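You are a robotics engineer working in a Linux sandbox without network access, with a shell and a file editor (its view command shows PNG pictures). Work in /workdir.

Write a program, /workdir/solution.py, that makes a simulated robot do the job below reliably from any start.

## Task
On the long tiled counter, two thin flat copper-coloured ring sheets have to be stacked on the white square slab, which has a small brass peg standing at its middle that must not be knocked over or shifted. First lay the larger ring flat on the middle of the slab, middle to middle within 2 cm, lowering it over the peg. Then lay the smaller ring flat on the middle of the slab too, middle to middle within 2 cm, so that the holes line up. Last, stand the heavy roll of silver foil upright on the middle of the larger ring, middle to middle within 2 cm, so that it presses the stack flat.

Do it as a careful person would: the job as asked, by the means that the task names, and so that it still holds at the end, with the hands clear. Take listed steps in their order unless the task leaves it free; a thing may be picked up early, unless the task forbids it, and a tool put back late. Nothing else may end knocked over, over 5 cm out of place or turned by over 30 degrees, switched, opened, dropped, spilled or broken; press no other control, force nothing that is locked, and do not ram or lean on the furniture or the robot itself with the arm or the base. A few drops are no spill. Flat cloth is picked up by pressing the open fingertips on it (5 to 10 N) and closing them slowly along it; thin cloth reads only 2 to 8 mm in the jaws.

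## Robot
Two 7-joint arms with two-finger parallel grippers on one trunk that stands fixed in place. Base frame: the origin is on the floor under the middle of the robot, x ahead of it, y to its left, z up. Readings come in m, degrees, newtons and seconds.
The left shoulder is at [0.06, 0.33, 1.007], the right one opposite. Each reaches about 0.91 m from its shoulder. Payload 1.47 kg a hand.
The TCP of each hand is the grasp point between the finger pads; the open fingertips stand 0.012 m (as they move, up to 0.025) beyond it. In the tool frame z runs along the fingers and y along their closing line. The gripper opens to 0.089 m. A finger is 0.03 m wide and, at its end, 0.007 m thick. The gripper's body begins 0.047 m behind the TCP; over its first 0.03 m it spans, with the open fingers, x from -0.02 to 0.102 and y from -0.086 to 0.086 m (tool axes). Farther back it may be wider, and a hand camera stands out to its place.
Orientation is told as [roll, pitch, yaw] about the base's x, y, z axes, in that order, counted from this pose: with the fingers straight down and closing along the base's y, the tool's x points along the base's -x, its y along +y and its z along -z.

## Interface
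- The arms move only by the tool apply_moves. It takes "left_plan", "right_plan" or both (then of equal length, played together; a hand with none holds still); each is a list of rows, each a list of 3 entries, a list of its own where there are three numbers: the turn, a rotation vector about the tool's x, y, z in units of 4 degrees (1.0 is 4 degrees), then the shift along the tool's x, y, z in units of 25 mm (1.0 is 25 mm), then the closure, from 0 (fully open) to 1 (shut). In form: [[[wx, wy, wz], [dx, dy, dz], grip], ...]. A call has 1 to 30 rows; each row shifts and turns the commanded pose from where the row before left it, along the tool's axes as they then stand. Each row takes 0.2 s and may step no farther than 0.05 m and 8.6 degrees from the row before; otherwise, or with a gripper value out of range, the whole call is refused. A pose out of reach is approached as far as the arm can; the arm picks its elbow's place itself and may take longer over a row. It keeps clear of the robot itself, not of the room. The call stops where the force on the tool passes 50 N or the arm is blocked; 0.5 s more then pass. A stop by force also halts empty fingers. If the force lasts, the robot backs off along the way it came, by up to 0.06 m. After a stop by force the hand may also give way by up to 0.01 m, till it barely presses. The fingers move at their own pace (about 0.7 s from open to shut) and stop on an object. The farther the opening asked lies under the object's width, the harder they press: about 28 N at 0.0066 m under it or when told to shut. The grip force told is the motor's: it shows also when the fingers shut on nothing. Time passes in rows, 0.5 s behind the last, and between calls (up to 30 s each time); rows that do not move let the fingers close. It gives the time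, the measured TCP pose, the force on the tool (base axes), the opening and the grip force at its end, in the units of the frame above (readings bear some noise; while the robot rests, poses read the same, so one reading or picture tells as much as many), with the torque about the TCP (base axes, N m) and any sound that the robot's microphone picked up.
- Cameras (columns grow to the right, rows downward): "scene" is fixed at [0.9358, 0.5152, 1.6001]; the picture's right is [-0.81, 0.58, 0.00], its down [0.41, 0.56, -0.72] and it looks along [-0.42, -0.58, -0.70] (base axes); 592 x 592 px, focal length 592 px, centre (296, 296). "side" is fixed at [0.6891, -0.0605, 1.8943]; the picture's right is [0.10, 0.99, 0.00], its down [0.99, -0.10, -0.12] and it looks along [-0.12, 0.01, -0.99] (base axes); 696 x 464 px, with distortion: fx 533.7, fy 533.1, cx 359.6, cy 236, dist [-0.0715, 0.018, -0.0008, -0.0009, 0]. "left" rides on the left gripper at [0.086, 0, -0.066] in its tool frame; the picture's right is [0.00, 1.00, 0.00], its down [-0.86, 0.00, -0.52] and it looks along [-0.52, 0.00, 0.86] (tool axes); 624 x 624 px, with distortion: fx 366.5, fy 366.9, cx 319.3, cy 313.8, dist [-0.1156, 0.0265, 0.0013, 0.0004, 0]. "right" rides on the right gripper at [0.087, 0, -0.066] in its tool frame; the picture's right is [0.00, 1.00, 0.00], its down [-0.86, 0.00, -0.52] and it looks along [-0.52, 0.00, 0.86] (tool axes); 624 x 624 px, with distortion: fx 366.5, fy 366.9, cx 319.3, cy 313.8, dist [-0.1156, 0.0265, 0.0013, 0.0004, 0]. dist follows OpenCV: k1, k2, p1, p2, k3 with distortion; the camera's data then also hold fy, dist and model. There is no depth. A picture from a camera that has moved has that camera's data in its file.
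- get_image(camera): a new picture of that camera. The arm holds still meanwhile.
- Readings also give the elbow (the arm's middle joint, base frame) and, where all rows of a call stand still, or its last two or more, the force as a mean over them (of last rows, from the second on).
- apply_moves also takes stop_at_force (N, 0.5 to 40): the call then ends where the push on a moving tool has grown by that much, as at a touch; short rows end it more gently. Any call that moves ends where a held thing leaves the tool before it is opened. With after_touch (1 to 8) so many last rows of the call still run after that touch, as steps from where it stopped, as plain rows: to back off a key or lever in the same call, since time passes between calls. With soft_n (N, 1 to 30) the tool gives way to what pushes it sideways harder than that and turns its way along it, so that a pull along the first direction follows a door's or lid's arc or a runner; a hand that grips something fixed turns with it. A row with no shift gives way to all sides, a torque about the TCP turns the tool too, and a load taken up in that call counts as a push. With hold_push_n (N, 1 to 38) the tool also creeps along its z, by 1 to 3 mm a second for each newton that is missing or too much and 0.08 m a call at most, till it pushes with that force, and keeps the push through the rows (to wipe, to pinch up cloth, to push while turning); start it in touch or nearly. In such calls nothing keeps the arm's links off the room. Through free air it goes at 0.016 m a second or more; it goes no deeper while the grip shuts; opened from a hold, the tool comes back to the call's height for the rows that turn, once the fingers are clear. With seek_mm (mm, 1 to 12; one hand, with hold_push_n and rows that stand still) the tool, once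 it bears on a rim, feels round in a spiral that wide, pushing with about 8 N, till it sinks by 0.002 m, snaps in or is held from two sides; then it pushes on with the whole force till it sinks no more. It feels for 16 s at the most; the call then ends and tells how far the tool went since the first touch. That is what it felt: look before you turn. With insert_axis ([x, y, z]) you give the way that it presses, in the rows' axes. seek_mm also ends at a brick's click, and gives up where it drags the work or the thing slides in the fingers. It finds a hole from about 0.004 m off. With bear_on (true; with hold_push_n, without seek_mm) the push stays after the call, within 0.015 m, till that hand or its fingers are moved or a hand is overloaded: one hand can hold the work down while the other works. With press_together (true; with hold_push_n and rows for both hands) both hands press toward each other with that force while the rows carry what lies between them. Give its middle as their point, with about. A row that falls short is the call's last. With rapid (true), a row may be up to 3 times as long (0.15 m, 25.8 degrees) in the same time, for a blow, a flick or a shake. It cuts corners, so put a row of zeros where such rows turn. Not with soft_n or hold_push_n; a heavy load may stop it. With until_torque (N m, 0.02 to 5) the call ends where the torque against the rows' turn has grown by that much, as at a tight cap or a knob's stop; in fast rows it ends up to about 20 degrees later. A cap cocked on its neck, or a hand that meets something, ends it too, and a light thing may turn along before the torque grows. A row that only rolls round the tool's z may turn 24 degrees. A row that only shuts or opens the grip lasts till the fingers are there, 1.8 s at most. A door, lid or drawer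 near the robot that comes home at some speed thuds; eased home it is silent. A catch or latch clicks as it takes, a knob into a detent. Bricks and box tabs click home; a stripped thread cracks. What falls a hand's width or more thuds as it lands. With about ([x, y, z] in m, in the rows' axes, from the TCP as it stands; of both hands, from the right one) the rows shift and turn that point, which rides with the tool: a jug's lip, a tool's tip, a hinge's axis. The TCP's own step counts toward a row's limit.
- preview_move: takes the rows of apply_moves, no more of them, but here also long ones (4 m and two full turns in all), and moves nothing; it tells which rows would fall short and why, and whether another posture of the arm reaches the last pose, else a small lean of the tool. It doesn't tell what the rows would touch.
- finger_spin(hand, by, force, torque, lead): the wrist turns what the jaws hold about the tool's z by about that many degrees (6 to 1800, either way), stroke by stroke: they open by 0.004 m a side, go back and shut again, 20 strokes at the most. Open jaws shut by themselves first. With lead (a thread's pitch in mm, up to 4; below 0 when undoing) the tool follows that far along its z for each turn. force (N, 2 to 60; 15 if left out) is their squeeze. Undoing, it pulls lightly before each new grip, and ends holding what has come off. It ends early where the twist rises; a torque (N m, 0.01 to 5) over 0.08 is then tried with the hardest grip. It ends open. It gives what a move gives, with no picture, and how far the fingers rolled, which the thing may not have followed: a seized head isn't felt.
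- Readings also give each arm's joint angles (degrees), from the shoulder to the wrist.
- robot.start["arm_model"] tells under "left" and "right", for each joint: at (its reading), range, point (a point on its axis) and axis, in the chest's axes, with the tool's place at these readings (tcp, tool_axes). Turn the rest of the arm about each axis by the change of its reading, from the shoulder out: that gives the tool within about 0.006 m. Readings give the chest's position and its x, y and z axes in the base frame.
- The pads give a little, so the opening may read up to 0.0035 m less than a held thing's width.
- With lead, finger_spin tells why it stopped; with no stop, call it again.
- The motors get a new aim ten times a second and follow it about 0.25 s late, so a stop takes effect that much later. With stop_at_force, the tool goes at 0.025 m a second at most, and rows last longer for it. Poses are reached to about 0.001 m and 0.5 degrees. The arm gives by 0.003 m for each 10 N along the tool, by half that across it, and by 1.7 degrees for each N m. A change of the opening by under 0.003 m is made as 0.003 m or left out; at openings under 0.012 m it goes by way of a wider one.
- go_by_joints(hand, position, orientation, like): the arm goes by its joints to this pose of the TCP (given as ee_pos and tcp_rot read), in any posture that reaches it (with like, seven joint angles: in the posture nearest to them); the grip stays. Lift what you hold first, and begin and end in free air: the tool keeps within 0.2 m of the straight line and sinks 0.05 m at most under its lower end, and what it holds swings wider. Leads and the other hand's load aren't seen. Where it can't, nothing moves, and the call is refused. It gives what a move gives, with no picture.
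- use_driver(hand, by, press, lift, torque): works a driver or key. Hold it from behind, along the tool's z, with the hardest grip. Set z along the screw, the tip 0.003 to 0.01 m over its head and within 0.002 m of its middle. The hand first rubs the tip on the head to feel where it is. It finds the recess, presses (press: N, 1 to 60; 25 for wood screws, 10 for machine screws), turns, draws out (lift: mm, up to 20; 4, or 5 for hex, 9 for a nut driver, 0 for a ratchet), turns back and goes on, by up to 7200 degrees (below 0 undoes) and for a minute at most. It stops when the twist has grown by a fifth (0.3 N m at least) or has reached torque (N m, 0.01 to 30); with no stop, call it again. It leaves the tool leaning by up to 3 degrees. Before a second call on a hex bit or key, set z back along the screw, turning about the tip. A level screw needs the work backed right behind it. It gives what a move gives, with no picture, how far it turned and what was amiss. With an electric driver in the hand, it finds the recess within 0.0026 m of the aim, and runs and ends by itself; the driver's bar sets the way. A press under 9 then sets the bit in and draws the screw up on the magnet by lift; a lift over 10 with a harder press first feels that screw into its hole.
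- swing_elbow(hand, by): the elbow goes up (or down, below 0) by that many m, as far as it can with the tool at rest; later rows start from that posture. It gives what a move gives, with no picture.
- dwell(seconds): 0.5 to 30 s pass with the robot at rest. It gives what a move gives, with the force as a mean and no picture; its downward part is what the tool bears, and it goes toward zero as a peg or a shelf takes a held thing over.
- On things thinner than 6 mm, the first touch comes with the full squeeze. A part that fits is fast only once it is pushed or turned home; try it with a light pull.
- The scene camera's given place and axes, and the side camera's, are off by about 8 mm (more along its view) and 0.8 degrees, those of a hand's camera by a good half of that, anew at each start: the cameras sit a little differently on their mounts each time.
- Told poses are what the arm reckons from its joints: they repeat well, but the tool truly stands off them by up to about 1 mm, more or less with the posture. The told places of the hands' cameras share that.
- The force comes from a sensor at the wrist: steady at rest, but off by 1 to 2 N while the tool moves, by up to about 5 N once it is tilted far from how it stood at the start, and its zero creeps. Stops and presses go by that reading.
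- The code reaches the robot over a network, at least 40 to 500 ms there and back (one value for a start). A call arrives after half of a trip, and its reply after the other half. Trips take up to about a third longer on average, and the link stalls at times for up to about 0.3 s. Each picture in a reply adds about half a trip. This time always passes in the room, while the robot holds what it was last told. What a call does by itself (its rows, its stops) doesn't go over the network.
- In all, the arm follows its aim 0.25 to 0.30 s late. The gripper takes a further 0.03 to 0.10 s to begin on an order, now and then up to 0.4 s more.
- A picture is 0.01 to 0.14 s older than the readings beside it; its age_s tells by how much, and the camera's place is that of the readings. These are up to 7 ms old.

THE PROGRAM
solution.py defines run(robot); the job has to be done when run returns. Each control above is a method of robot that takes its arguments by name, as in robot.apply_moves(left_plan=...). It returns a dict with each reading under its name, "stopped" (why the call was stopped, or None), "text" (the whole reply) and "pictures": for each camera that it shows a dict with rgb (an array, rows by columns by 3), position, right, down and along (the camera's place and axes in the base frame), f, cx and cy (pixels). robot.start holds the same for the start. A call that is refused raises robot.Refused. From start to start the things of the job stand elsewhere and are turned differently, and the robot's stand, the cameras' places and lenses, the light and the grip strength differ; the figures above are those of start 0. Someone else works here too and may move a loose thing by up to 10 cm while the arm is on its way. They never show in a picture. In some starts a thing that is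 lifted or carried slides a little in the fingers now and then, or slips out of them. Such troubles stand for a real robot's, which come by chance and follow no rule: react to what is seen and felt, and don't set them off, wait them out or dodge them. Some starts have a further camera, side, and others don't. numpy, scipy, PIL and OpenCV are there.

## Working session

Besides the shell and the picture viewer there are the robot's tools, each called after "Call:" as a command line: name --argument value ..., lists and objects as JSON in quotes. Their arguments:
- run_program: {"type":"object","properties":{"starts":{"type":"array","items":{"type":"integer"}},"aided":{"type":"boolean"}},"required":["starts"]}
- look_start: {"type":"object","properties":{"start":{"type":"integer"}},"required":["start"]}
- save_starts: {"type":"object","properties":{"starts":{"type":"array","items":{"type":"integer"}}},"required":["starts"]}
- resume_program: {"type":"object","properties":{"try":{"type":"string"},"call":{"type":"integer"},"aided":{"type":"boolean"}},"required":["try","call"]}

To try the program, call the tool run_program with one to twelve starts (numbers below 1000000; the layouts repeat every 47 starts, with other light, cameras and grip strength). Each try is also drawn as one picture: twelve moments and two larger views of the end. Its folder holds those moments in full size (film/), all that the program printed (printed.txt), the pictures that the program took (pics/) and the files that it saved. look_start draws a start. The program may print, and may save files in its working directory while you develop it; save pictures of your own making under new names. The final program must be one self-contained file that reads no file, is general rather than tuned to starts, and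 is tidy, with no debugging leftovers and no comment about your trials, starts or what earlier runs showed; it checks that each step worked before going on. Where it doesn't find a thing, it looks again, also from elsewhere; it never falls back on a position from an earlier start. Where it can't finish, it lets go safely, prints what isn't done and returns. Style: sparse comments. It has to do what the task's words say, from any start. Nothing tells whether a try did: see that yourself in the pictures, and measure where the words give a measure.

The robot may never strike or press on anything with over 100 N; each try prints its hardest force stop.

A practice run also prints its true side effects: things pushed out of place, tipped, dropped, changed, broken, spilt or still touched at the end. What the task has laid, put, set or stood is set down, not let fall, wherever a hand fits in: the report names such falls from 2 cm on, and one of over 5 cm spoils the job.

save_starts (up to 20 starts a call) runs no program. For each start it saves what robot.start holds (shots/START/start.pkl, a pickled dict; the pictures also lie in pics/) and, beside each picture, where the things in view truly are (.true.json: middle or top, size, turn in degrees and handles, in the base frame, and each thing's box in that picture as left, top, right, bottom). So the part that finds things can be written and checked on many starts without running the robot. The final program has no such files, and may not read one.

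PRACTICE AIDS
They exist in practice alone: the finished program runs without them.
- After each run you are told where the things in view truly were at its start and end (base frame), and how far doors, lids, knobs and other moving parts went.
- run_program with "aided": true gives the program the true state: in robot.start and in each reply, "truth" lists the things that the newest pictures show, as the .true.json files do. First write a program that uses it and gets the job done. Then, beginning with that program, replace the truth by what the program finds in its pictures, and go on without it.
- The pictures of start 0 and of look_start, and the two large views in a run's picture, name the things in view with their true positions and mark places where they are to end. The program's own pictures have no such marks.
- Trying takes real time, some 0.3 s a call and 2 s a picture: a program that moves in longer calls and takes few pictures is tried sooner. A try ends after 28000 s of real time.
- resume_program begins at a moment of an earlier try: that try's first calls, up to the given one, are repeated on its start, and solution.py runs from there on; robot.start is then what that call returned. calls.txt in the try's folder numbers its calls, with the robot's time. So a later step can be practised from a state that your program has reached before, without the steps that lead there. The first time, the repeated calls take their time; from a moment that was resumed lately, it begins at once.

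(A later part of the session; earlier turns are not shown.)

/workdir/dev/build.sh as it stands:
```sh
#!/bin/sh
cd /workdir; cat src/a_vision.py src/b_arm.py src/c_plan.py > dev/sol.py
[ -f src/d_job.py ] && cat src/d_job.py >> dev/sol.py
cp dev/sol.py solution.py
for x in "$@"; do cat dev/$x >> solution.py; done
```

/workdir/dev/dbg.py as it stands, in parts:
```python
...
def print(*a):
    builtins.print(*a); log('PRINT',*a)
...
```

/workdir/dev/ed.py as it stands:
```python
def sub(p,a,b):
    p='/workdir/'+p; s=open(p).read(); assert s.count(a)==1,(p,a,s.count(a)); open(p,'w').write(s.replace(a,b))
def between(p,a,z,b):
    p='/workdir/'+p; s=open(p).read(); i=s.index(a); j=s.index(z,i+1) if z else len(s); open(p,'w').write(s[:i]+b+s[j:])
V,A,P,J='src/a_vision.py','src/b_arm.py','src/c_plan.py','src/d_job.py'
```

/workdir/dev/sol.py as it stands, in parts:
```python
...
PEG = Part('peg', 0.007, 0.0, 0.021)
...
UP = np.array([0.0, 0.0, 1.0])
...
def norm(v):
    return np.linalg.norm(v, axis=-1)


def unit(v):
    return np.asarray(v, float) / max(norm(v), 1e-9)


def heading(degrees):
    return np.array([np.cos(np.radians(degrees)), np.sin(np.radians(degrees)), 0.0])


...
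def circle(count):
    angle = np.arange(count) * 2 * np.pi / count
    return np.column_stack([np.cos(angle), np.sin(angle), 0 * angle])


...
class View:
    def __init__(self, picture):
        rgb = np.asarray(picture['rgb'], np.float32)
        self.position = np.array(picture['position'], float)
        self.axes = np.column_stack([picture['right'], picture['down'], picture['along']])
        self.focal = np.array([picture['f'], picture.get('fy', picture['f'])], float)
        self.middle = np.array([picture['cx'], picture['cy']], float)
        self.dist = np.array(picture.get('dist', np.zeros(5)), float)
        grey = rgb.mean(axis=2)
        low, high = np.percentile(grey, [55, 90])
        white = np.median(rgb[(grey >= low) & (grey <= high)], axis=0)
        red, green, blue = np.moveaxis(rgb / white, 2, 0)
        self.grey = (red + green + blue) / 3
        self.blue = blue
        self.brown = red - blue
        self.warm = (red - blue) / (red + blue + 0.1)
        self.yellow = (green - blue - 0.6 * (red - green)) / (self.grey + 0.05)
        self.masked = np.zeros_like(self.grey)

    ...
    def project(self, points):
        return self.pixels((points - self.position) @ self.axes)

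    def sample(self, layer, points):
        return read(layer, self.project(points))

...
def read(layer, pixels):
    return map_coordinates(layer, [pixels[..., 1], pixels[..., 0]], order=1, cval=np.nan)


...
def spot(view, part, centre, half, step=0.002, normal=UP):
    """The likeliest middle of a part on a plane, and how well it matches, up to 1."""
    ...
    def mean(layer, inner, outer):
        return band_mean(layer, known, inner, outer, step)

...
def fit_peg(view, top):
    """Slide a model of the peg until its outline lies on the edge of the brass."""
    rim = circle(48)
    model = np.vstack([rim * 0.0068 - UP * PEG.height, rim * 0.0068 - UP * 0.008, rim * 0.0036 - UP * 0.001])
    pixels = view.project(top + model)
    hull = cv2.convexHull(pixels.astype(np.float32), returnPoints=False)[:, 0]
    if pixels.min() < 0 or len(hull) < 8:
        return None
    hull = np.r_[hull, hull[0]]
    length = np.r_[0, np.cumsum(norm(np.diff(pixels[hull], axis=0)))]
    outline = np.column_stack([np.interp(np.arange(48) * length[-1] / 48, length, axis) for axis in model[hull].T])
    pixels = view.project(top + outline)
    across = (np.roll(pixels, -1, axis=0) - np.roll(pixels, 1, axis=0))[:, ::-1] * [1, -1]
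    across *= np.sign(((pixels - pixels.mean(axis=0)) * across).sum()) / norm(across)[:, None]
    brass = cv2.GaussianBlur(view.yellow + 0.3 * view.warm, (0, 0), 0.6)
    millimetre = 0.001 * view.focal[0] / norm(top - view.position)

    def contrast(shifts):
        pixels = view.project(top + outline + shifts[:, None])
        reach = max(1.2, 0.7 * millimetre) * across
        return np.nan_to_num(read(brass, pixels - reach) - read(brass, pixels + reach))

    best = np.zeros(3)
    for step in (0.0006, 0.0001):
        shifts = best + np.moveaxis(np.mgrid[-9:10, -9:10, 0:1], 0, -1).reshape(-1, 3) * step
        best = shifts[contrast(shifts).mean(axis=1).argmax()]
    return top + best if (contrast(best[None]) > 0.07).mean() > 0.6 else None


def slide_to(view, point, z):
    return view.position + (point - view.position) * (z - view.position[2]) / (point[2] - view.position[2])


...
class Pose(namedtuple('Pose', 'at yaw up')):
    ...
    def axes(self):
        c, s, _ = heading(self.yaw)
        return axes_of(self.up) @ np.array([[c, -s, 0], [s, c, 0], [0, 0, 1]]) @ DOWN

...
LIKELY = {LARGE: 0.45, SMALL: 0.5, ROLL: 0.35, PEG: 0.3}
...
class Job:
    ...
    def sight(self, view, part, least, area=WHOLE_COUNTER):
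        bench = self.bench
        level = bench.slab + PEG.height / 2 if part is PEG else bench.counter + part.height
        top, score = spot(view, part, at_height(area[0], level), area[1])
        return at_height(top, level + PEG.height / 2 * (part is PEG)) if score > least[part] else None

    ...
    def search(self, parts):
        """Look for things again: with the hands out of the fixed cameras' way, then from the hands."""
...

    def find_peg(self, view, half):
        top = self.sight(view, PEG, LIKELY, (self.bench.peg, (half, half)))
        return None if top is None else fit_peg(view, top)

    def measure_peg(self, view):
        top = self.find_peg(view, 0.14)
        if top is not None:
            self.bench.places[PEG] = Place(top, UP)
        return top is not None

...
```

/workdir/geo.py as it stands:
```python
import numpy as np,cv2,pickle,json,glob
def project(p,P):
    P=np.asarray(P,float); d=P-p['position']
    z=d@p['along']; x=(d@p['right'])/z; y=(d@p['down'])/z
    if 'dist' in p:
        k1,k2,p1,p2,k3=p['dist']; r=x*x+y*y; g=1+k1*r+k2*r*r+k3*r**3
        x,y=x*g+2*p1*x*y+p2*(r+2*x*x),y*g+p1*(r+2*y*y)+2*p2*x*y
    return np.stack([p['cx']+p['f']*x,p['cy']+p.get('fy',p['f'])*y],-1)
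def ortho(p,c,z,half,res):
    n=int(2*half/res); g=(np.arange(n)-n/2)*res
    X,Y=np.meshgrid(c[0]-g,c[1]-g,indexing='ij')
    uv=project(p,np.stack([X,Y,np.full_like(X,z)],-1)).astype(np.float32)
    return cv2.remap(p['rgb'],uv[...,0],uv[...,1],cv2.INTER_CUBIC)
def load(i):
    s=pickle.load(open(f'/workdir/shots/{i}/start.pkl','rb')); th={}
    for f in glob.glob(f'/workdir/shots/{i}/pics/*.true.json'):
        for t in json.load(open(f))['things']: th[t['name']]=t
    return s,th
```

View /tmp/m.png

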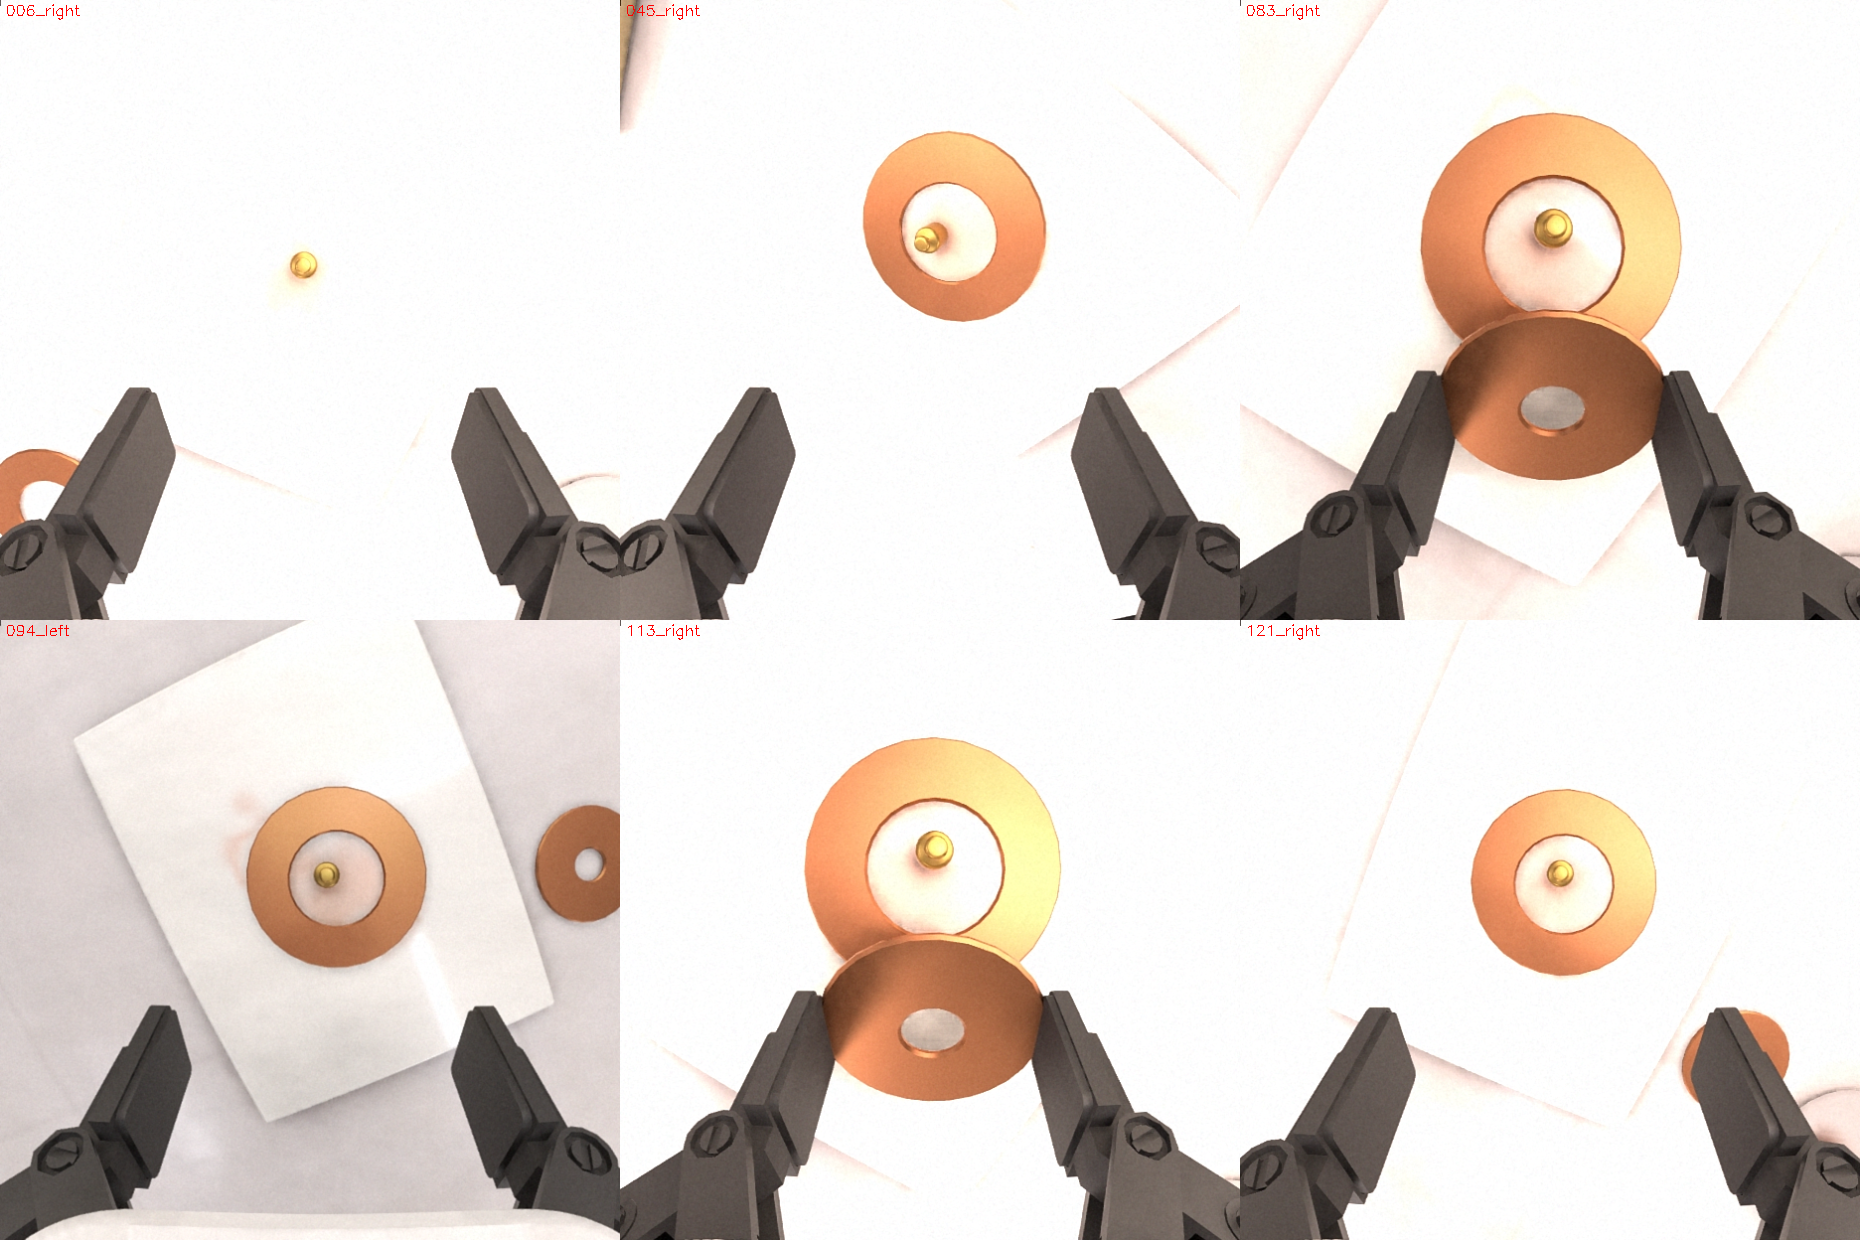

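```bash
cd /workdir; cat > dev/t14.py <<'E'
from data import *
import json
def pic(f):
    p=json.load(open(f[:-3]+'json')); p['rgb']=cv2.imread(f)[...,::-1]; return p
if __name__=='__main__':
  for n in ('006','034','083','113','121','149'):
    v=View(pic(f'/workdir/runs/038_start127/pics/{n}_right.png'))
    top,sc=spot(v,PEG,np.array([.789,0,.9125]),(.14,.14))
    r=fit_peg(v,np.array([.789,0,.923]))
    print(n,top.round(3),round(sc,2),r is not None and r.round(4))
E
cd dev; python3 t14.py; cd ..; python3 - <<'E'
import glob,cv2,numpy as np,re
out=[]
for d in sorted(glob.glob('/workdir/runs/0[23]*')):
    for c in('left','right'):
        fs=sorted(glob.glob(f'{d}/pics/*_{c}.png'))[:4]
        if fs:
            g=[cv2.imread(f).mean(2) for f in fs]
            out.append((round(np.percentile(g[0],70)),round(max(np.mean(x>250) for x in g),2),re.search(r'start(\d+)',d).group(1),c))
out=sorted(set(out),key=lambda x:(x[1],x[0])); print(len(out)); print(out[-25:]); print(sorted(out)[:8]); print(sorted(out)[-12:])
E
```

```text
006 [0.788 0.001 0.912] 0.77 [0.7879 0.0015 0.923 ]
034 [0.792 0.001 0.912] 0.75 [7.917e-01 6.000e-04 9.230e-01]
083 [ 0.8   -0.037  0.912] 0.52 [0.7881 0.0017 0.923 ]
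113 [ 0.78  -0.039  0.912] 0.63 [0.788  0.0018 0.923 ]
121 [ 0.802 -0.037  0.912] 0.58 [0.7878 0.0012 0.923 ]
149 [ 0.784 -0.041  0.912] 0.61 [0.7881 0.0017 0.923 ]
178
[(184, np.float64(0.02), '107', 'left'), (185, np.float64(0.02), '53', 'left'), (190, np.float64(0.02), '61', 'left'), (190, np.float64(0.02), '39', 'left'), (193, np.float64(0.02), '5', 'left'), (194, np.float64(0.02), '85', 'right'), (194, np.float64(0.02), '75', 'left'), (194, np.float64(0.02), '115', 'right'), (196, np.float64(0.02), '115', 'left'), (201, np.float64(0.02), '17', 'right'), (202, np.float64(0.02), '2', 'left'), (205, np.float64(0.02), '126', 'right'), (207, np.float64(0.02), '107', 'right'), (214, np.float64(0.02), '11', 'right'), (221, np.float64(0.02), '114', 'left'), (176, np.float64(0.03), '25', 'left'), (191, np.float64(0.03), '120', 'right'), (193, np.float64(0.03), '123', 'left'), (213, np.float64(0.05), '130', 'right'), (220, np.float64(0.05), '101', 'left'), (219, np.float64(0.09), '127', 'left'), (201, np.float64(0.11), '10', 'left'), (252, np.float64(0.32), '63', 'right'), (247, np.float64(0.54), '39', 'right'), (241, np.float64(0.84), '127', 'right')]
[(126, np.float64(0.0), '4', 'left'), (132, np.float64(0.0), '59', 'left'), (133, np.float64(0.0), '30', 'right'), (134, np.float64(0.0), '65', 'left'), (136, np.float64(0.0), '124', 'right'), (141, np.float64(0.0), '26', 'left'), (143, np.float64(0.0), '124', 'left'), (143, np.float64(0.0), '19', 'left')]
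[(207, np.float64(0.0), '49', 'right'), (207, np.float64(0.02), '107', 'right'), (209, np.float64(0.01), '102', 'right'), (213, np.float64(0.0), '25', 'right'), (213, np.float64(0.05), '130', 'right'), (214, np.float64(0.02), '11', 'right'), (219, np.float64(0.09), '127', 'left'), (220, np.float64(0.05), '101', 'left'), (221, np.float64(0.02), '114', 'left'), (241, np.float64(0.84), '127', 'right'), (247, np.float64(0.54), '39', 'right'), (252, np.float64(0.32), '63', 'right')]
```

Call:
save_starts --starts '[1000,1001,1002,1003,1004,1005,1006,1007,1008,1009,1010,1011,1012,1013,1014,1015,1016,1017,1018,1019]'

```text
shots/1000: start.pkl, pics/000_scene.true.json, pics/000_right.true.json, pics/000_left.true.json, pics/000_side.true.json
shots/1001: start.pkl, pics/000_scene.true.json, pics/000_right.true.json, pics/000_left.true.json, pics/000_side.true.json
shots/1002: start.pkl, pics/000_scene.true.json, pics/000_right.true.json, pics/000_left.true.json, pics/000_side.true.json
shots/1003: start.pkl, pics/000_scene.true.json, pics/000_right.true.json, pics/000_left.true.json, pics/000_side.true.json
shots/1004: start.pkl, pics/000_scene.true.json, pics/000_right.true.json, pics/000_left.true.json, pics/000_side.true.json
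shots/1005: start.pkl, pics/000_scene.true.json, pics/000_right.true.json, pics/000_left.true.json, pics/000_side.true.json
shots/1006: start.pkl, pics/000_scene.true.json, pics/000_right.true.json, pics/000_left.true.json, pics/000_side.true.json
shots/1007: start.pkl, pics/000_scene.true.json, pics/000_right.true.json, pics/000_left.true.json, pics/000_side.true.json
shots/1008: start.pkl, pics/000_scene.true.json, pics/000_right.true.json, pics/000_left.true.json, pics/000_side.true.json
shots/1009: start.pkl, pics/000_scene.true.json, pics/000_right.true.json, pics/000_left.true.json, pics/000_side.true.json
shots/1010: start.pkl, pics/000_scene.true.json, pics/000_right.true.json, pics/000_left.true.json, pics/000_side.true.json
shots/1011: start.pkl, pics/000_scene.true.json, pics/000_right.true.json, pics/000_left.true.json, pics/000_side.true.json
shots/1012: start.pkl, pics/000_scene.true.json, pics/000_right.true.json, pics/000_left.true.json, pics/000_side.true.json
shots/1013: start.pkl, pics/000_scene.true.json, pics/000_right.true.json, pics/000_left.true.json, pics/000_side.true.json
shots/1014: start.pkl, pics/000_scene.true.json, pics/000_right.true.json, pics/000_left.true.json, pics/000_side.true.json
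shots/1015: start.pkl, pics/000_scene.true.json, pics/000_right.true.json, pics/000_left.true.json, pics/000_side.true.json
shots/1016: start.pkl, pics/000_scene.true.json, pics/000_right.true.json, pics/000_left.true.json, pics/000_side.true.json
shots/1017: start.pkl, pics/000_scene.true.json, pics/000_right.true.json, pics/000_left.true.json, pics/000_side.true.json
shots/1018: start.pkl, pics/000_scene.true.json, pics/000_right.true.json, pics/000_left.true.json, pics/000_side.true.json
shots/1019: start.pkl, pics/000_scene.true.json, pics/000_right.true.json, pics/000_left.true.json, pics/000_side.true.json
```

```bash
cd /workdir/dev; python3 - <<'E'
import re
s=open('t15.py').read()
s=re.sub(r"    h='left' if.*\n    up=.*\n","    up=v.axes@np.array([0,0.52,-0.855]); up=unit(up)\n",s)
open('t15.py','w').write(s)
E
time python3 t15.py . 2
```

```text
('held', 'foil roll')        n 112 base fails 14 90: miss 12 >2mm 3 p90 1.2 | 260: miss 14 >2mm 3 p90 1.1 | 300: miss 16 >2mm 3 p90 1.1 | 340: miss 13 >2mm 2 p90 1.2
('held', 'large ring')       n 26 base fails 0 90: miss 0 >2mm 0 p90 0.1 | 260: miss 0 >2mm 0 p90 0.0 | 300: miss 0 >2mm 0 p90 0.1 | 340: miss 0 >2mm 0 p90 0.3
('held', 'small ring')       n 32 base fails 2 90: miss 2 >2mm 0 p90 0.3 | 260: miss 2 >2mm 0 p90 0.1 | 300: miss 2 >2mm 0 p90 0.1 | 340: miss 2 >2mm 0 p90 0.3
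('measure', 'foil roll')     n 79 base fails 1 90: miss 2 >2mm 0 p90 0.2 | 260: miss 1 >2mm 0 p90 0.1 | 300: miss 2 >2mm 0 p90 0.1 | 340: miss 3 >2mm 0 p90 0.5
('measure', 'large ring')    n 93 base fails 0 90: miss 0 >2mm 0 p90 0.1 | 260: miss 0 >2mm 0 p90 0.0 | 300: miss 0 >2mm 0 p90 0.1 | 340: miss 0 >2mm 0 p90 0.3
('measure', 'small ring')    n 129 base fails 0 90: miss 0 >2mm 0 p90 0.1 | 260: miss 0 >2mm 0 p90 0.0 | 300: miss 0 >2mm 0 p90 0.1 | 340: miss 0 >2mm 0 p90 0.5
('peg', '', 0)               n 61 base fails 3 90: miss 2 >2mm 0 p90 0.3 | 260: miss 4 >2mm 0 p90 0.1 | 300: miss 5 >2mm 0 p90 0.1 | 340: miss 8 >2mm 0 p90 0.4
('peg', '', 1)               n 24 base fails 2 90: miss 0 >2mm 0 p90 0.3 | 260: miss 3 >2mm 0 p90 0.1 | 300: miss 14 >2mm 0 p90 0.1 | 340: miss 16 >2mm 0 p90 0.1
('peg', '', 2)               n 28 base fails 0 90: miss 0 >2mm 0 p90 0.5 | 260: miss 4 >2mm 1 p90 0.3 | 300: miss 15 >2mm 1 p90 0.8 | 340: miss 25 >2mm 0 p90 0.3
('stacked', 'foil roll')     n 27 base fails 8 90: miss 8 >2mm 0 p90 0.1 | 260: miss 8 >2mm 0 p90 0.0 | 300: miss 8 >2mm 0 p90 0.1 | 340: miss 9 >2mm 0 p90 0.3
('stacked', 'large ring')    n 26 base fails 5 90: miss 5 >2mm 0 p90 0.0 | 260: miss 5 >2mm 0 p90 0.0 | 300: miss 5 >2mm 0 p90 0.0 | 340: miss 5 >2mm 0 p90 0.1
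('stacked', 'small ring')    n 32 base fails 0 90: miss 0 >2mm 1 p90 0.7 | 260: miss 0 >2mm 0 p90 0.2 | 300: miss 0 >2mm 0 p90 0.2 | 340: miss 5 >2mm 0 p90 0.2
real	1m48.370s
user	3m23.937s
sys	0m9.720s
```

```bash
cd /workdir/dev; cat > t16.py <<'E'
from t15 import *
T=[t for t in tasks() if t[1][0]=='peg']
A={'peg':[],'ring':[]}; tiles=[]
for f,k,stack,seen in T:
    if not stack: continue
    pic,o=pickle.load(open(f,'rb')); r=call(pic,o,k,stack,seen)
    if r is None: continue
    v=View(pic); rgb=pic['rgb'].astype(np.float32); g=rgb.mean(2); lo,hi=np.percentile(g,[55,90]); w=np.median(rgb[(g>=lo)&(g<=hi)],axis=0); rgb/=w
    L=np.array(seen['large'][0])
    for n,pts in (('peg',np.vstack([r-UP*.008+circle(24)*x for x in(.001,.003,.005)])),('ring',np.vstack([L+circle(36)*x for x in(.04,.044)]))):
        R,G,B=[v.sample(rgb[...,i],pts) for i in range(3)]; ok=(R-B)/(R+B)>.15
        A[n].append(np.c_[(G-B)/(G+B),(R-G)/(R+G),G][ok])
    if len(tiles)<40 and len(A['peg'])%2:
        p=v.project(r).astype(int); im=pic['rgb']; 
        t=[perturb(pic,lv,np.random.default_rng(0))['rgb'][p[1]-50:p[1]+50,p[0]-50:p[0]+50] for lv in(200,330)]
        if t[0].shape==(100,100,3): tiles.append(np.vstack(t))
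for n in A:
    a=np.vstack(A[n]); print(n,'gb',np.percentile(a[:,0],[2,10,50,90,98]).round(2),'rg',np.percentile(a[:,1],[2,10,50,90,98]).round(2),'G',np.percentile(a[:,2],[2,10,50,90,98]).round(2))
    print('  per-picture median gb',np.percentile([np.median(x[:,0]) for x in A[n]],[0,10,50,90,100]).round(2))
cv2.imwrite('/tmp/m.png',cv2.resize(np.vstack([np.hstack(tiles[i:i+10]) for i in (0,10,20)])[...,::-1],None,fx=1.8,fy=1.8))
E
python3 t16.py
```

```text
peg gb [0.26 0.28 0.31 0.35 0.4 ] rg [0.06 0.07 0.1  0.12 0.14] G [0.38 0.44 0.61 0.96 1.1 ]
  per-picture median gb [0.28 0.29 0.3  0.32 0.33]
ring gb [0.13 0.16 0.19 0.22 0.28] rg [0.14 0.18 0.21 0.23 0.29] G [0.21 0.27 0.5  0.71 0.8 ]
  per-picture median gb [0.16 0.17 0.19 0.2  0.21]
```

View /tmp/m.png

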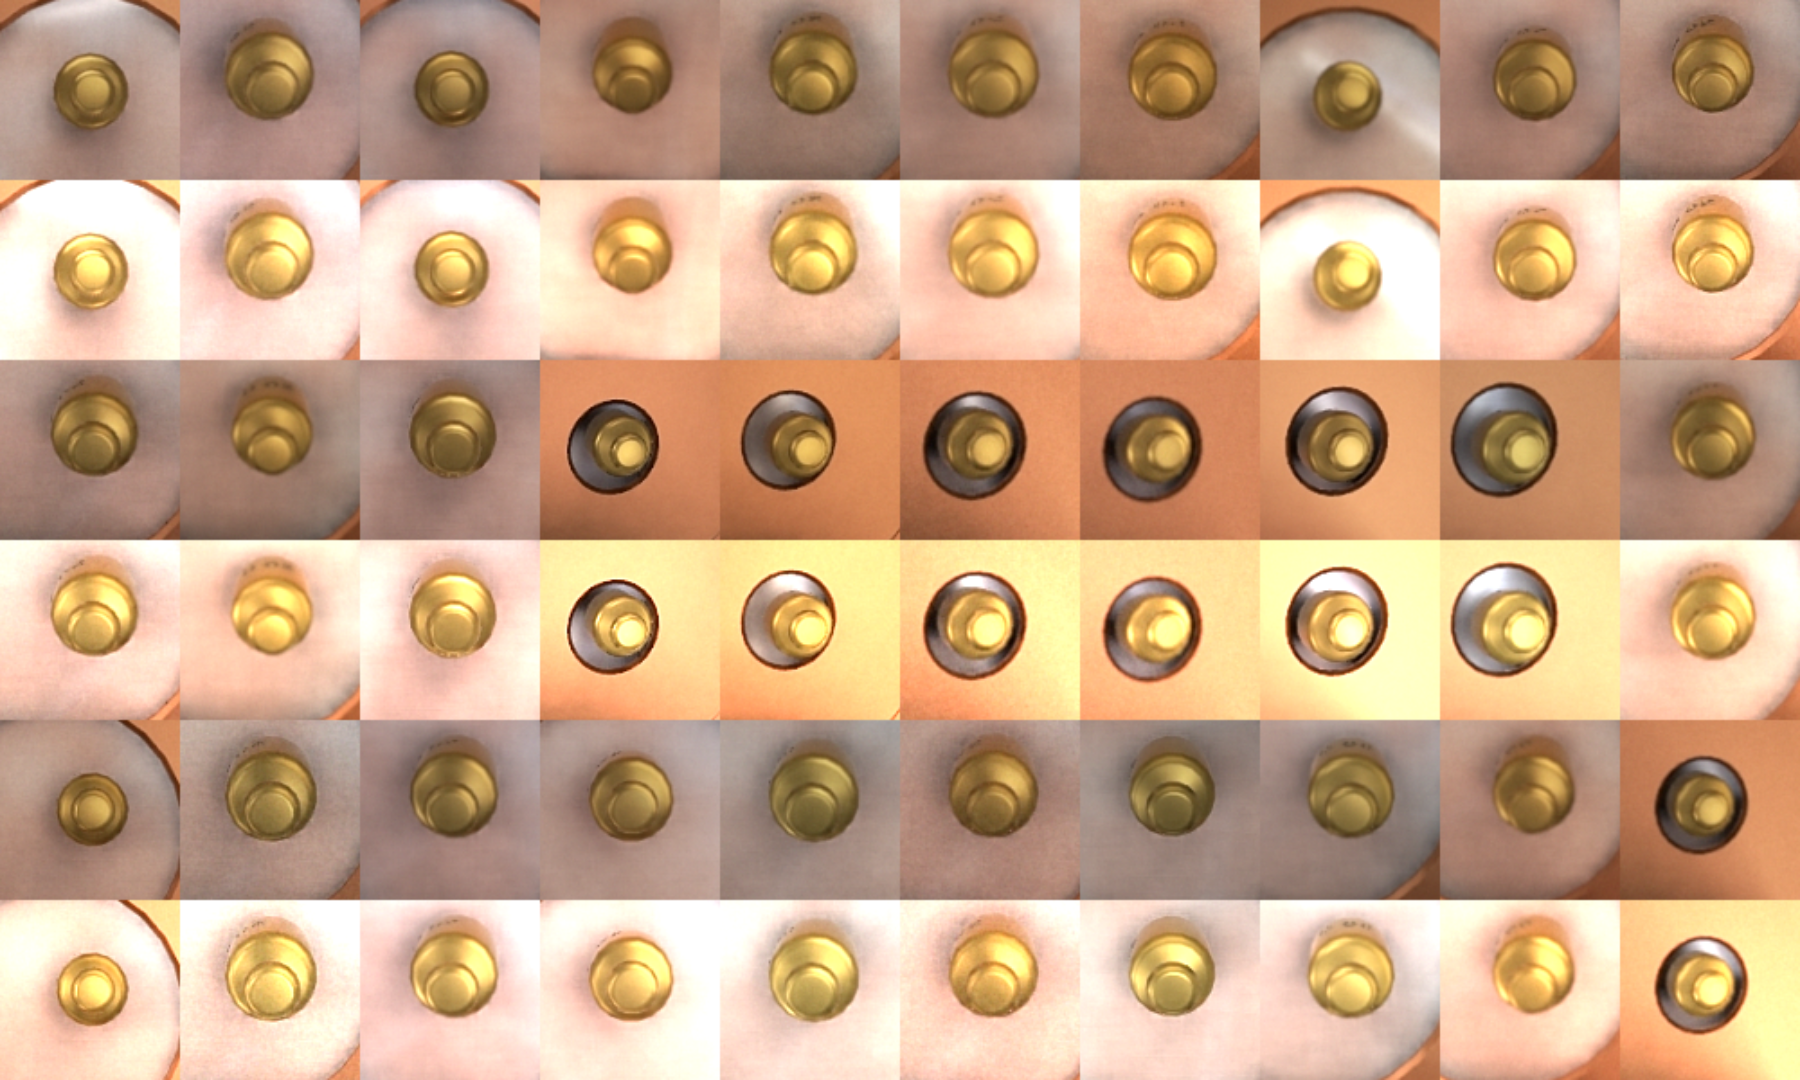

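```bash
cd /workdir/dev; cat > t17.py <<'E'
from t15 import *
def fit_peg2(view, top, layer, reach_px):
    rim = circle(48)
    model = np.vstack([rim * 0.0068 - UP * PEG.height, rim * 0.0068 - UP * 0.008, rim * 0.0036 - UP * 0.001])
    pixels = view.project(top + model)
    hull = cv2.convexHull(pixels.astype(np.float32), returnPoints=False)[:, 0]
    if pixels.min() < 0 or len(hull) < 8:
        return None,0,0
    hull = np.r_[hull, hull[0]]
    length = np.r_[0, np.cumsum(norm(np.diff(pixels[hull], axis=0)))]
    outline = np.column_stack([np.interp(np.arange(48) * length[-1] / 48, length, axis) for axis in model[hull].T])
    pixels = view.project(top + outline)
    across = (np.roll(pixels, -1, axis=0) - np.roll(pixels, 1, axis=0))[:, ::-1] * [1, -1]
    across *= np.sign(((pixels - pixels.mean(axis=0)) * across).sum()) / norm(across)[:, None]
    brass = cv2.GaussianBlur(layer, (0, 0), 0.6)
    millimetre = 0.001 * view.focal[0] / norm(top - view.position)
    def contrast(shifts):
        pixels = view.project(top + outline + shifts[:, None])
        reach = max(1.2, reach_px * millimetre) * across
        return np.nan_to_num(read(brass, pixels - reach) - read(brass, pixels + reach))
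    best = np.zeros(3)
    for step in (0.0008, 0.0001):
        shifts = best + np.moveaxis(np.mgrid[-12:13, -12:13, 0:1], 0, -1).reshape(-1, 3) * step
        best = shifts[contrast(shifts).mean(axis=1).argmax()]
    c=contrast(best[None])
    return top + best, (c > 0.07).mean(), c.mean()
def layers(v):
    red=v.brown+v.blue; green=3*v.grey-red-v.blue; gb=(green-v.blue)/(green+v.blue+0.05)
    return {'old':v.yellow+0.3*v.warm,'gb':2*gb,'mix':0.5*v.yellow+1.2*gb}
def one(t):
    f,k,stack,seen=t; pic,o=pickle.load(open(f,'rb')); rng=np.random.default_rng(hash(f)%1000)
    peg=np.array(seen['brass'][0])+UP*.0105; out={}
    ref=fit_peg2(View(pic),peg,layers(View(pic))['old'],0.7)[0]
    for lv in (0,100,280,340):
        v=View(perturb(pic,lv,rng) if lv else pic)
        off=peg+heading(rng.uniform(0,360))*rng.uniform(.03,.08)
        for n,l in layers(v).items():
          for rp in (0.7,1.1):
            a=fit_peg2(v,peg,l,rp); b=fit_peg2(v,off,l,rp)
            out[lv,n,rp]=(a[1],a[2],norm(a[0]-ref)*1000,b[1],b[2])
    return len(stack)+(k[0]=='stacked'),out,f
if __name__=='__main__':
    T=[t for t in tasks() if t[1][0]=='peg' or t[1]==('stacked','small ring')][::2]
    R=mp.Pool(2).map(one,T,4)
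    for key in R[0][1]:
        s=str(key).ljust(20)
        for n in range(3):
            a=np.array([o[key] for m,o,_ in R if m==n])
            s+=f'| frac {a[:,0].min():.2f} {np.percentile(a[:,0],10):.2f} mean {a[:,1].min():.2f} err {np.percentile(a[:,2],90):.1f} {a[:,2].max():.1f} false {a[:,3].max():.2f} {a[:,4].max():.2f} '
        print(s)
E
time python3 t17.py
```

```text
(0, 'old', 0.7)     | frac 0.44 0.83 mean 0.15 err 0.0 0.0 false 0.29 0.04 | frac 0.60 0.72 mean 0.19 err 0.0 0.0 false 0.21 0.03 | frac 0.75 0.90 mean 0.16 err 0.0 0.0 false 0.19 0.03 
(0, 'old', 1.1)     | frac 0.62 1.00 mean 0.21 err 0.3 0.6 false 0.33 0.05 | frac 0.90 1.00 mean 0.27 err 0.7 0.9 false 0.25 0.04 | frac 0.77 0.98 mean 0.22 err 0.6 0.9 false 0.23 0.05 
(0, 'gb', 0.7)      | frac 0.50 1.00 mean 0.19 err 0.1 0.2 false 0.35 0.10 | frac 0.65 0.90 mean 0.24 err 0.1 0.2 false 0.42 0.11 | frac 0.77 0.83 mean 0.16 err 1.8 2.9 false 0.27 0.06 
(0, 'gb', 1.1)      | frac 0.98 1.00 mean 0.28 err 0.4 0.7 false 0.40 0.13 | frac 1.00 1.00 mean 0.34 err 0.8 0.9 false 0.46 0.12 | frac 0.79 0.85 mean 0.23 err 1.9 3.2 false 0.33 0.08 
(0, 'mix', 0.7)     | frac 0.48 0.97 mean 0.17 err 0.1 0.1 false 0.33 0.07 | frac 0.62 0.83 mean 0.22 err 0.1 0.2 false 0.38 0.07 | frac 0.77 0.84 mean 0.15 err 1.2 3.0 false 0.23 0.04 
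(0, 'mix', 1.1)     | frac 0.71 1.00 mean 0.25 err 0.3 0.6 false 0.35 0.08 | frac 1.00 1.00 mean 0.31 err 0.7 0.9 false 0.35 0.07 | frac 0.81 0.90 mean 0.23 err 1.1 3.1 false 0.31 0.05 
(100, 'old', 0.7)   | frac 0.48 0.80 mean 0.14 err 0.3 0.9 false 0.31 0.05 | frac 0.62 0.74 mean 0.20 err 0.2 0.3 false 0.48 0.07 | frac 0.69 0.84 mean 0.17 err 0.6 0.8 false 0.42 0.06 
(100, 'old', 1.1)   | frac 0.71 0.95 mean 0.21 err 0.5 0.9 false 0.35 0.05 | frac 0.85 0.92 mean 0.27 err 0.7 1.1 false 0.56 0.08 | frac 0.88 0.92 mean 0.23 err 0.7 0.9 false 0.48 0.07 
(100, 'gb', 0.7)    | frac 0.52 0.94 mean 0.19 err 0.2 0.9 false 0.35 0.10 | frac 0.67 0.86 mean 0.24 err 0.2 0.3 false 0.58 0.16 | frac 0.73 0.79 mean 0.17 err 1.9 3.0 false 0.52 0.09 
(100, 'gb', 1.1)    | frac 0.85 1.00 mean 0.30 err 0.4 0.9 false 0.40 0.12 | frac 0.96 1.00 mean 0.35 err 0.7 1.0 false 0.65 0.17 | frac 0.69 0.84 mean 0.23 err 1.9 3.1 false 0.58 0.11 
(100, 'mix', 0.7)   | frac 0.50 0.83 mean 0.17 err 0.3 0.9 false 0.38 0.07 | frac 0.65 0.76 mean 0.23 err 0.2 0.2 false 0.58 0.11 | frac 0.75 0.80 mean 0.16 err 1.1 3.0 false 0.48 0.06 
(100, 'mix', 1.1)   | frac 0.81 0.99 mean 0.26 err 0.4 0.9 false 0.38 0.08 | frac 0.90 0.98 mean 0.32 err 0.8 1.1 false 0.60 0.12 | frac 0.77 0.88 mean 0.23 err 1.0 3.1 false 0.52 0.08 
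(280, 'old', 0.7)   | frac 0.46 0.68 mean 0.14 err 0.1 0.2 false 0.15 0.02 | frac 0.52 0.70 mean 0.17 err 0.1 3.8 false 0.21 0.05 | frac 0.81 0.92 mean 0.16 err 0.3 2.1 false 0.21 0.05 
(280, 'old', 1.1)   | frac 0.65 1.00 mean 0.21 err 0.3 0.6 false 0.23 0.03 | frac 0.83 1.00 mean 0.26 err 0.8 0.9 false 0.25 0.07 | frac 0.81 0.98 mean 0.23 err 0.8 2.0 false 0.29 0.07 
(280, 'gb', 0.7)    | frac 0.50 1.00 mean 0.19 err 0.2 0.2 false 0.35 0.07 | frac 0.62 0.92 mean 0.23 err 0.2 0.2 false 0.42 0.09 | frac 0.79 0.83 mean 0.16 err 1.8 2.9 false 0.33 0.07 
(280, 'gb', 1.1)    | frac 0.92 1.00 mean 0.28 err 0.4 0.7 false 0.38 0.10 | frac 1.00 1.00 mean 0.34 err 0.8 0.9 false 0.40 0.13 | frac 0.69 0.85 mean 0.23 err 1.8 3.1 false 0.40 0.09 
(280, 'mix', 0.7)   | frac 0.48 0.95 mean 0.17 err 0.1 0.2 false 0.29 0.04 | frac 0.62 0.77 mean 0.21 err 0.1 0.2 false 0.25 0.06 | frac 0.79 0.83 mean 0.16 err 1.1 3.0 false 0.25 0.05 
(280, 'mix', 1.1)   | frac 0.79 1.00 mean 0.25 err 0.4 0.7 false 0.35 0.06 | frac 0.98 1.00 mean 0.30 err 0.7 0.9 false 0.40 0.08 | frac 0.79 0.88 mean 0.23 err 1.1 3.0 false 0.31 0.07 
(340, 'old', 0.7)   | frac 0.46 0.55 mean 0.12 err 3.8 5.8 false 0.38 0.08 | frac 0.50 0.54 mean 0.19 err 2.4 4.0 false 0.23 0.08 | frac 0.77 0.92 mean 0.16 err 0.4 2.1 false 0.40 0.07 
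(340, 'old', 1.1)   | frac 0.50 0.87 mean 0.16 err 0.4 5.6 false 0.38 0.10 | frac 0.56 0.74 mean 0.23 err 1.3 3.4 false 0.33 0.10 | frac 0.79 0.98 mean 0.23 err 0.8 2.1 false 0.33 0.10 
(340, 'gb', 0.7)    | frac 0.48 1.00 mean 0.20 err 0.2 0.3 false 0.27 0.09 | frac 0.62 0.90 mean 0.24 err 0.2 0.2 false 0.42 0.13 | frac 0.79 0.83 mean 0.16 err 2.0 3.0 false 0.29 0.08 
(340, 'gb', 1.1)    | frac 0.98 1.00 mean 0.30 err 0.4 0.7 false 0.31 0.13 | frac 1.00 1.00 mean 0.34 err 0.8 0.9 false 0.44 0.15 | frac 0.71 0.83 mean 0.23 err 1.9 3.2 false 0.33 0.10 
(340, 'mix', 0.7)   | frac 0.46 0.80 mean 0.15 err 0.3 5.0 false 0.33 0.07 | frac 0.52 0.74 mean 0.21 err 0.2 3.7 false 0.38 0.08 | frac 0.77 0.85 mean 0.16 err 1.1 3.0 false 0.29 0.07 
(340, 'mix', 1.1)   | frac 0.62 1.00 mean 0.21 err 0.4 0.7 false 0.40 0.10 | frac 0.75 1.00 mean 0.28 err 0.8 0.8 false 0.42 0.10 | frac 0.75 0.88 mean 0.23 err 1.1 3.2 false 0.31 0.10 
real	0m29.267s
user	0m54.586s
sys	0m2.865s
```

```bash
cd /workdir/dev; python3 - <<'E'
from ed import *
sub(V,'''        self.masked = np.zeros_like''','''        self.brass = (green - blue) / (green + blue + 0.05)  # without red, which is the first to burn out
        self.masked = np.zeros_like''')
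sub(V,'''    brass = cv2.GaussianBlur(view.yellow + 0.3 * view.warm, (0, 0), 0.6)
''','''    brass = cv2.GaussianBlur(view.brass, (0, 0), 0.6)
''')
between(V,'''    def contrast(shifts):
        pixels = view.project(top + outline''','''def slide_to''','''    def contrast(shifts, width):
        pixels = view.project(top + outline + shifts[:, None])
        reach = max(1.2, width * millimetre) * across
        return np.nan_to_num(read(brass, pixels - reach) - read(brass, pixels + reach))

    best = np.zeros(3)
    for step, width in ((0.0008, 1.1), (0.0001, 0.7)):
        shifts = best + np.moveaxis(np.mgrid[-12:13, -12:13, 0:1], 0, -1).reshape(-1, 3) * step
        best = shifts[contrast(shifts, width).mean(axis=1).argmax()]
    return top + best if (contrast(best[None], 1.1) > 0.05).mean() > 0.6 else None


''')
between(J,'''    def find_peg(self, view, half):''','''    def measure_peg''','''    def find_peg(self, view, half):
        top = fit_peg(view, self.bench.peg)
        if top is None:
            guess = self.sight(view, PEG, LIKELY, (self.bench.peg, (half, half)))
            return None if guess is None else fit_peg(view, guess)
        return top

''')
E
sh build.sh; sed -n '/^def fit_peg/,/^def slide_to/p' sol.py; LV='(90,260,300,340,400)' python3 t15.py 'peg|stacked small' 1
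```

```text
def fit_peg(view, top):
    """Slide a model of the peg until its outline lies on the edge of the brass."""
    rim = circle(48)
    model = np.vstack([rim * 0.0068 - UP * PEG.height, rim * 0.0068 - UP * 0.008, rim * 0.0036 - UP * 0.001])
    pixels = view.project(top + model)
    hull = cv2.convexHull(pixels.astype(np.float32), returnPoints=False)[:, 0]
    if pixels.min() < 0 or len(hull) < 8:
        return None
    hull = np.r_[hull, hull[0]]
    length = np.r_[0, np.cumsum(norm(np.diff(pixels[hull], axis=0)))]
    outline = np.column_stack([np.interp(np.arange(48) * length[-1] / 48, length, axis) for axis in model[hull].T])
    pixels = view.project(top + outline)
    across = (np.roll(pixels, -1, axis=0) - np.roll(pixels, 1, axis=0))[:, ::-1] * [1, -1]
    across *= np.sign(((pixels - pixels.mean(axis=0)) * across).sum()) / norm(across)[:, None]
    brass = cv2.GaussianBlur(view.brass, (0, 0), 0.6)
    millimetre = 0.001 * view.focal[0] / norm(top - view.position)

    def contrast(shifts, width):
        pixels = view.project(top + outline + shifts[:, None])
        reach = max(1.2, width * millimetre) * across
        return np.nan_to_num(read(brass, pixels - reach) - read(brass, pixels + reach))

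    best = np.zeros(3)
    for step, width in ((0.0008, 1.1), (0.0001, 0.7)):
        shifts = best + np.moveaxis(np.mgrid[-12:13, -12:13, 0:1], 0, -1).reshape(-1, 3) * step
        best = shifts[contrast(shifts, width).mean(axis=1).argmax()]
    return top + best if (contrast(best[None], 1.1) > 0.05).mean() > 0.6 else None


def slide_to(view, point, z):
('peg', '', 0)               n 114 base fails 1 90: miss 0 >2mm 0 p90 0.3 | 260: miss 1 >2mm 0 p90 0.1 | 300: miss 1 >2mm 0 p90 0.1 | 340: miss 1 >2mm 0 p90 0.1 | 400: miss 0 >2mm 0 p90 0.2
('peg', '', 1)               n 56 base fails 0 90: miss 0 >2mm 0 p90 0.3 | 260: miss 0 >2mm 0 p90 0.1 | 300: miss 0 >2mm 0 p90 0.1 | 340: miss 0 >2mm 0 p90 0.1 | 400: miss 0 >2mm 0 p90 0.2
('peg', '', 2)               n 56 base fails 0 90: miss 0 >2mm 1 p90 0.4 | 260: miss 0 >2mm 1 p90 0.1 | 300: miss 0 >2mm 1 p90 0.1 | 340: miss 0 >2mm 0 p90 0.1 | 400: miss 0 >2mm 3 p90 0.3
('stacked', 'small ring')    n 55 base fails 0 90: miss 0 >2mm 1 p90 0.6 | 260: miss 0 >2mm 0 p90 0.1 | 300: miss 0 >2mm 0 p90 0.1 | 340: miss 3 >2mm 0 p90 0.1 | 400: miss 17 >2mm 0 p90 0.1
```

Call:
save_starts --starts '[1020,1021,1022,1023,1024,1025,1026,1027,1028,1029,1030,1031,1032,1033,1034,1035,1036,1037,1038,1039]'

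```text
shots/1020: start.pkl, pics/000_scene.true.json, pics/000_right.true.json, pics/000_left.true.json, pics/000_side.true.json
shots/1021: start.pkl, pics/000_scene.true.json, pics/000_right.true.json, pics/000_left.true.json, pics/000_side.true.json
shots/1022: start.pkl, pics/000_scene.true.json, pics/000_right.true.json, pics/000_left.true.json, pics/000_side.true.json
shots/1023: start.pkl, pics/000_scene.true.json, pics/000_right.true.json, pics/000_left.true.json, pics/000_side.true.json
shots/1024: start.pkl, pics/000_scene.true.json, pics/000_right.true.json, pics/000_left.true.json, pics/000_side.true.json
shots/1025: start.pkl, pics/000_scene.true.json, pics/000_right.true.json, pics/000_left.true.json, pics/000_side.true.json
shots/1026: start.pkl, pics/000_scene.true.json, pics/000_right.true.json, pics/000_left.true.json, pics/000_side.true.json
shots/1027: start.pkl, pics/000_scene.true.json, pics/000_right.true.json, pics/000_left.true.json, pics/000_side.true.json
shots/1028: start.pkl, pics/000_scene.true.json, pics/000_right.true.json, pics/000_left.true.json, pics/000_side.true.json
shots/1029: start.pkl, pics/000_scene.true.json, pics/000_right.true.json, pics/000_left.true.json, pics/000_side.true.json
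shots/1030: start.pkl, pics/000_scene.true.json, pics/000_right.true.json, pics/000_left.true.json, pics/000_side.true.json
shots/1031: start.pkl, pics/000_scene.true.json, pics/000_right.true.json, pics/000_left.true.json, pics/000_side.true.json
shots/1032: start.pkl, pics/000_scene.true.json, pics/000_right.true.json, pics/000_left.true.json, pics/000_side.true.json
shots/1033: start.pkl, pics/000_scene.true.json, pics/000_right.true.json, pics/000_left.true.json, pics/000_side.true.json
shots/1034: start.pkl, pics/000_scene.true.json, pics/000_right.true.json, pics/000_left.true.json, pics/000_side.true.json
shots/1035: start.pkl, pics/000_scene.true.json, pics/000_right.true.json, pics/000_left.true.json, pics/000_side.true.json
shots/1036: start.pkl, pics/000_scene.true.json, pics/000_right.true.json, pics/000_left.true.json, pics/000_side.true.json
shots/1037: start.pkl, pics/000_scene.true.json, pics/000_right.true.json, pics/000_left.true.json, pics/000_side.true.json
shots/1038: start.pkl, pics/000_scene.true.json, pics/000_right.true.json, pics/000_left.true.json, pics/000_side.true.json
shots/1039: start.pkl, pics/000_scene.true.json, pics/000_right.true.json, pics/000_left.true.json, pics/000_side.true.json
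```

Call:
save_starts --starts '[1040,1041,1042,1043,1044,1045,1046,1047,1048,1049,1050,1051,1052,1053,1054,1055,1056,1057,1058,1059]'

```text
shots/1040: start.pkl, pics/000_scene.true.json, pics/000_right.true.json, pics/000_left.true.json, pics/000_side.true.json
shots/1041: start.pkl, pics/000_scene.true.json, pics/000_right.true.json, pics/000_left.true.json, pics/000_side.true.json
shots/1042: start.pkl, pics/000_scene.true.json, pics/000_right.true.json, pics/000_left.true.json, pics/000_side.true.json
shots/1043: start.pkl, pics/000_scene.true.json, pics/000_right.true.json, pics/000_left.true.json, pics/000_side.true.json
shots/1044: start.pkl, pics/000_scene.true.json, pics/000_right.true.json, pics/000_left.true.json, pics/000_side.true.json
shots/1045: start.pkl, pics/000_scene.true.json, pics/000_right.true.json, pics/000_left.true.json, pics/000_side.true.json
shots/1046: start.pkl, pics/000_scene.true.json, pics/000_right.true.json, pics/000_left.true.json, pics/000_side.true.json
shots/1047: start.pkl, pics/000_scene.true.json, pics/000_right.true.json, pics/000_left.true.json, pics/000_side.true.json
shots/1048: start.pkl, pics/000_scene.true.json, pics/000_right.true.json, pics/000_left.true.json, pics/000_side.true.json
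shots/1049: start.pkl, pics/000_scene.true.json, pics/000_right.true.json, pics/000_left.true.json, pics/000_side.true.json
shots/1050: start.pkl, pics/000_scene.true.json, pics/000_right.true.json, pics/000_left.true.json, pics/000_side.true.json
shots/1051: start.pkl, pics/000_scene.true.json, pics/000_right.true.json, pics/000_left.true.json, pics/000_side.true.json
shots/1052: start.pkl, pics/000_scene.true.json, pics/000_right.true.json, pics/000_left.true.json, pics/000_side.true.json
shots/1053: start.pkl, pics/000_scene.true.json, pics/000_right.true.json, pics/000_left.true.json, pics/000_side.true.json
shots/1054: start.pkl, pics/000_scene.true.json, pics/000_right.true.json, pics/000_left.true.json, pics/000_side.true.json
shots/1055: start.pkl, pics/000_scene.true.json, pics/000_right.true.json, pics/000_left.true.json, pics/000_side.true.json
shots/1056: start.pkl, pics/000_scene.true.json, pics/000_right.true.json, pics/000_left.true.json, pics/000_side.true.json
shots/1057: start.pkl, pics/000_scene.true.json, pics/000_right.true.json, pics/000_left.true.json, pics/000_side.true.json
shots/1058: start.pkl, pics/000_scene.true.json, pics/000_right.true.json, pics/000_left.true.json, pics/000_side.true.json
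shots/1059: start.pkl, pics/000_scene.true.json, pics/000_right.true.json, pics/000_left.true.json, pics/000_side.true.json
```

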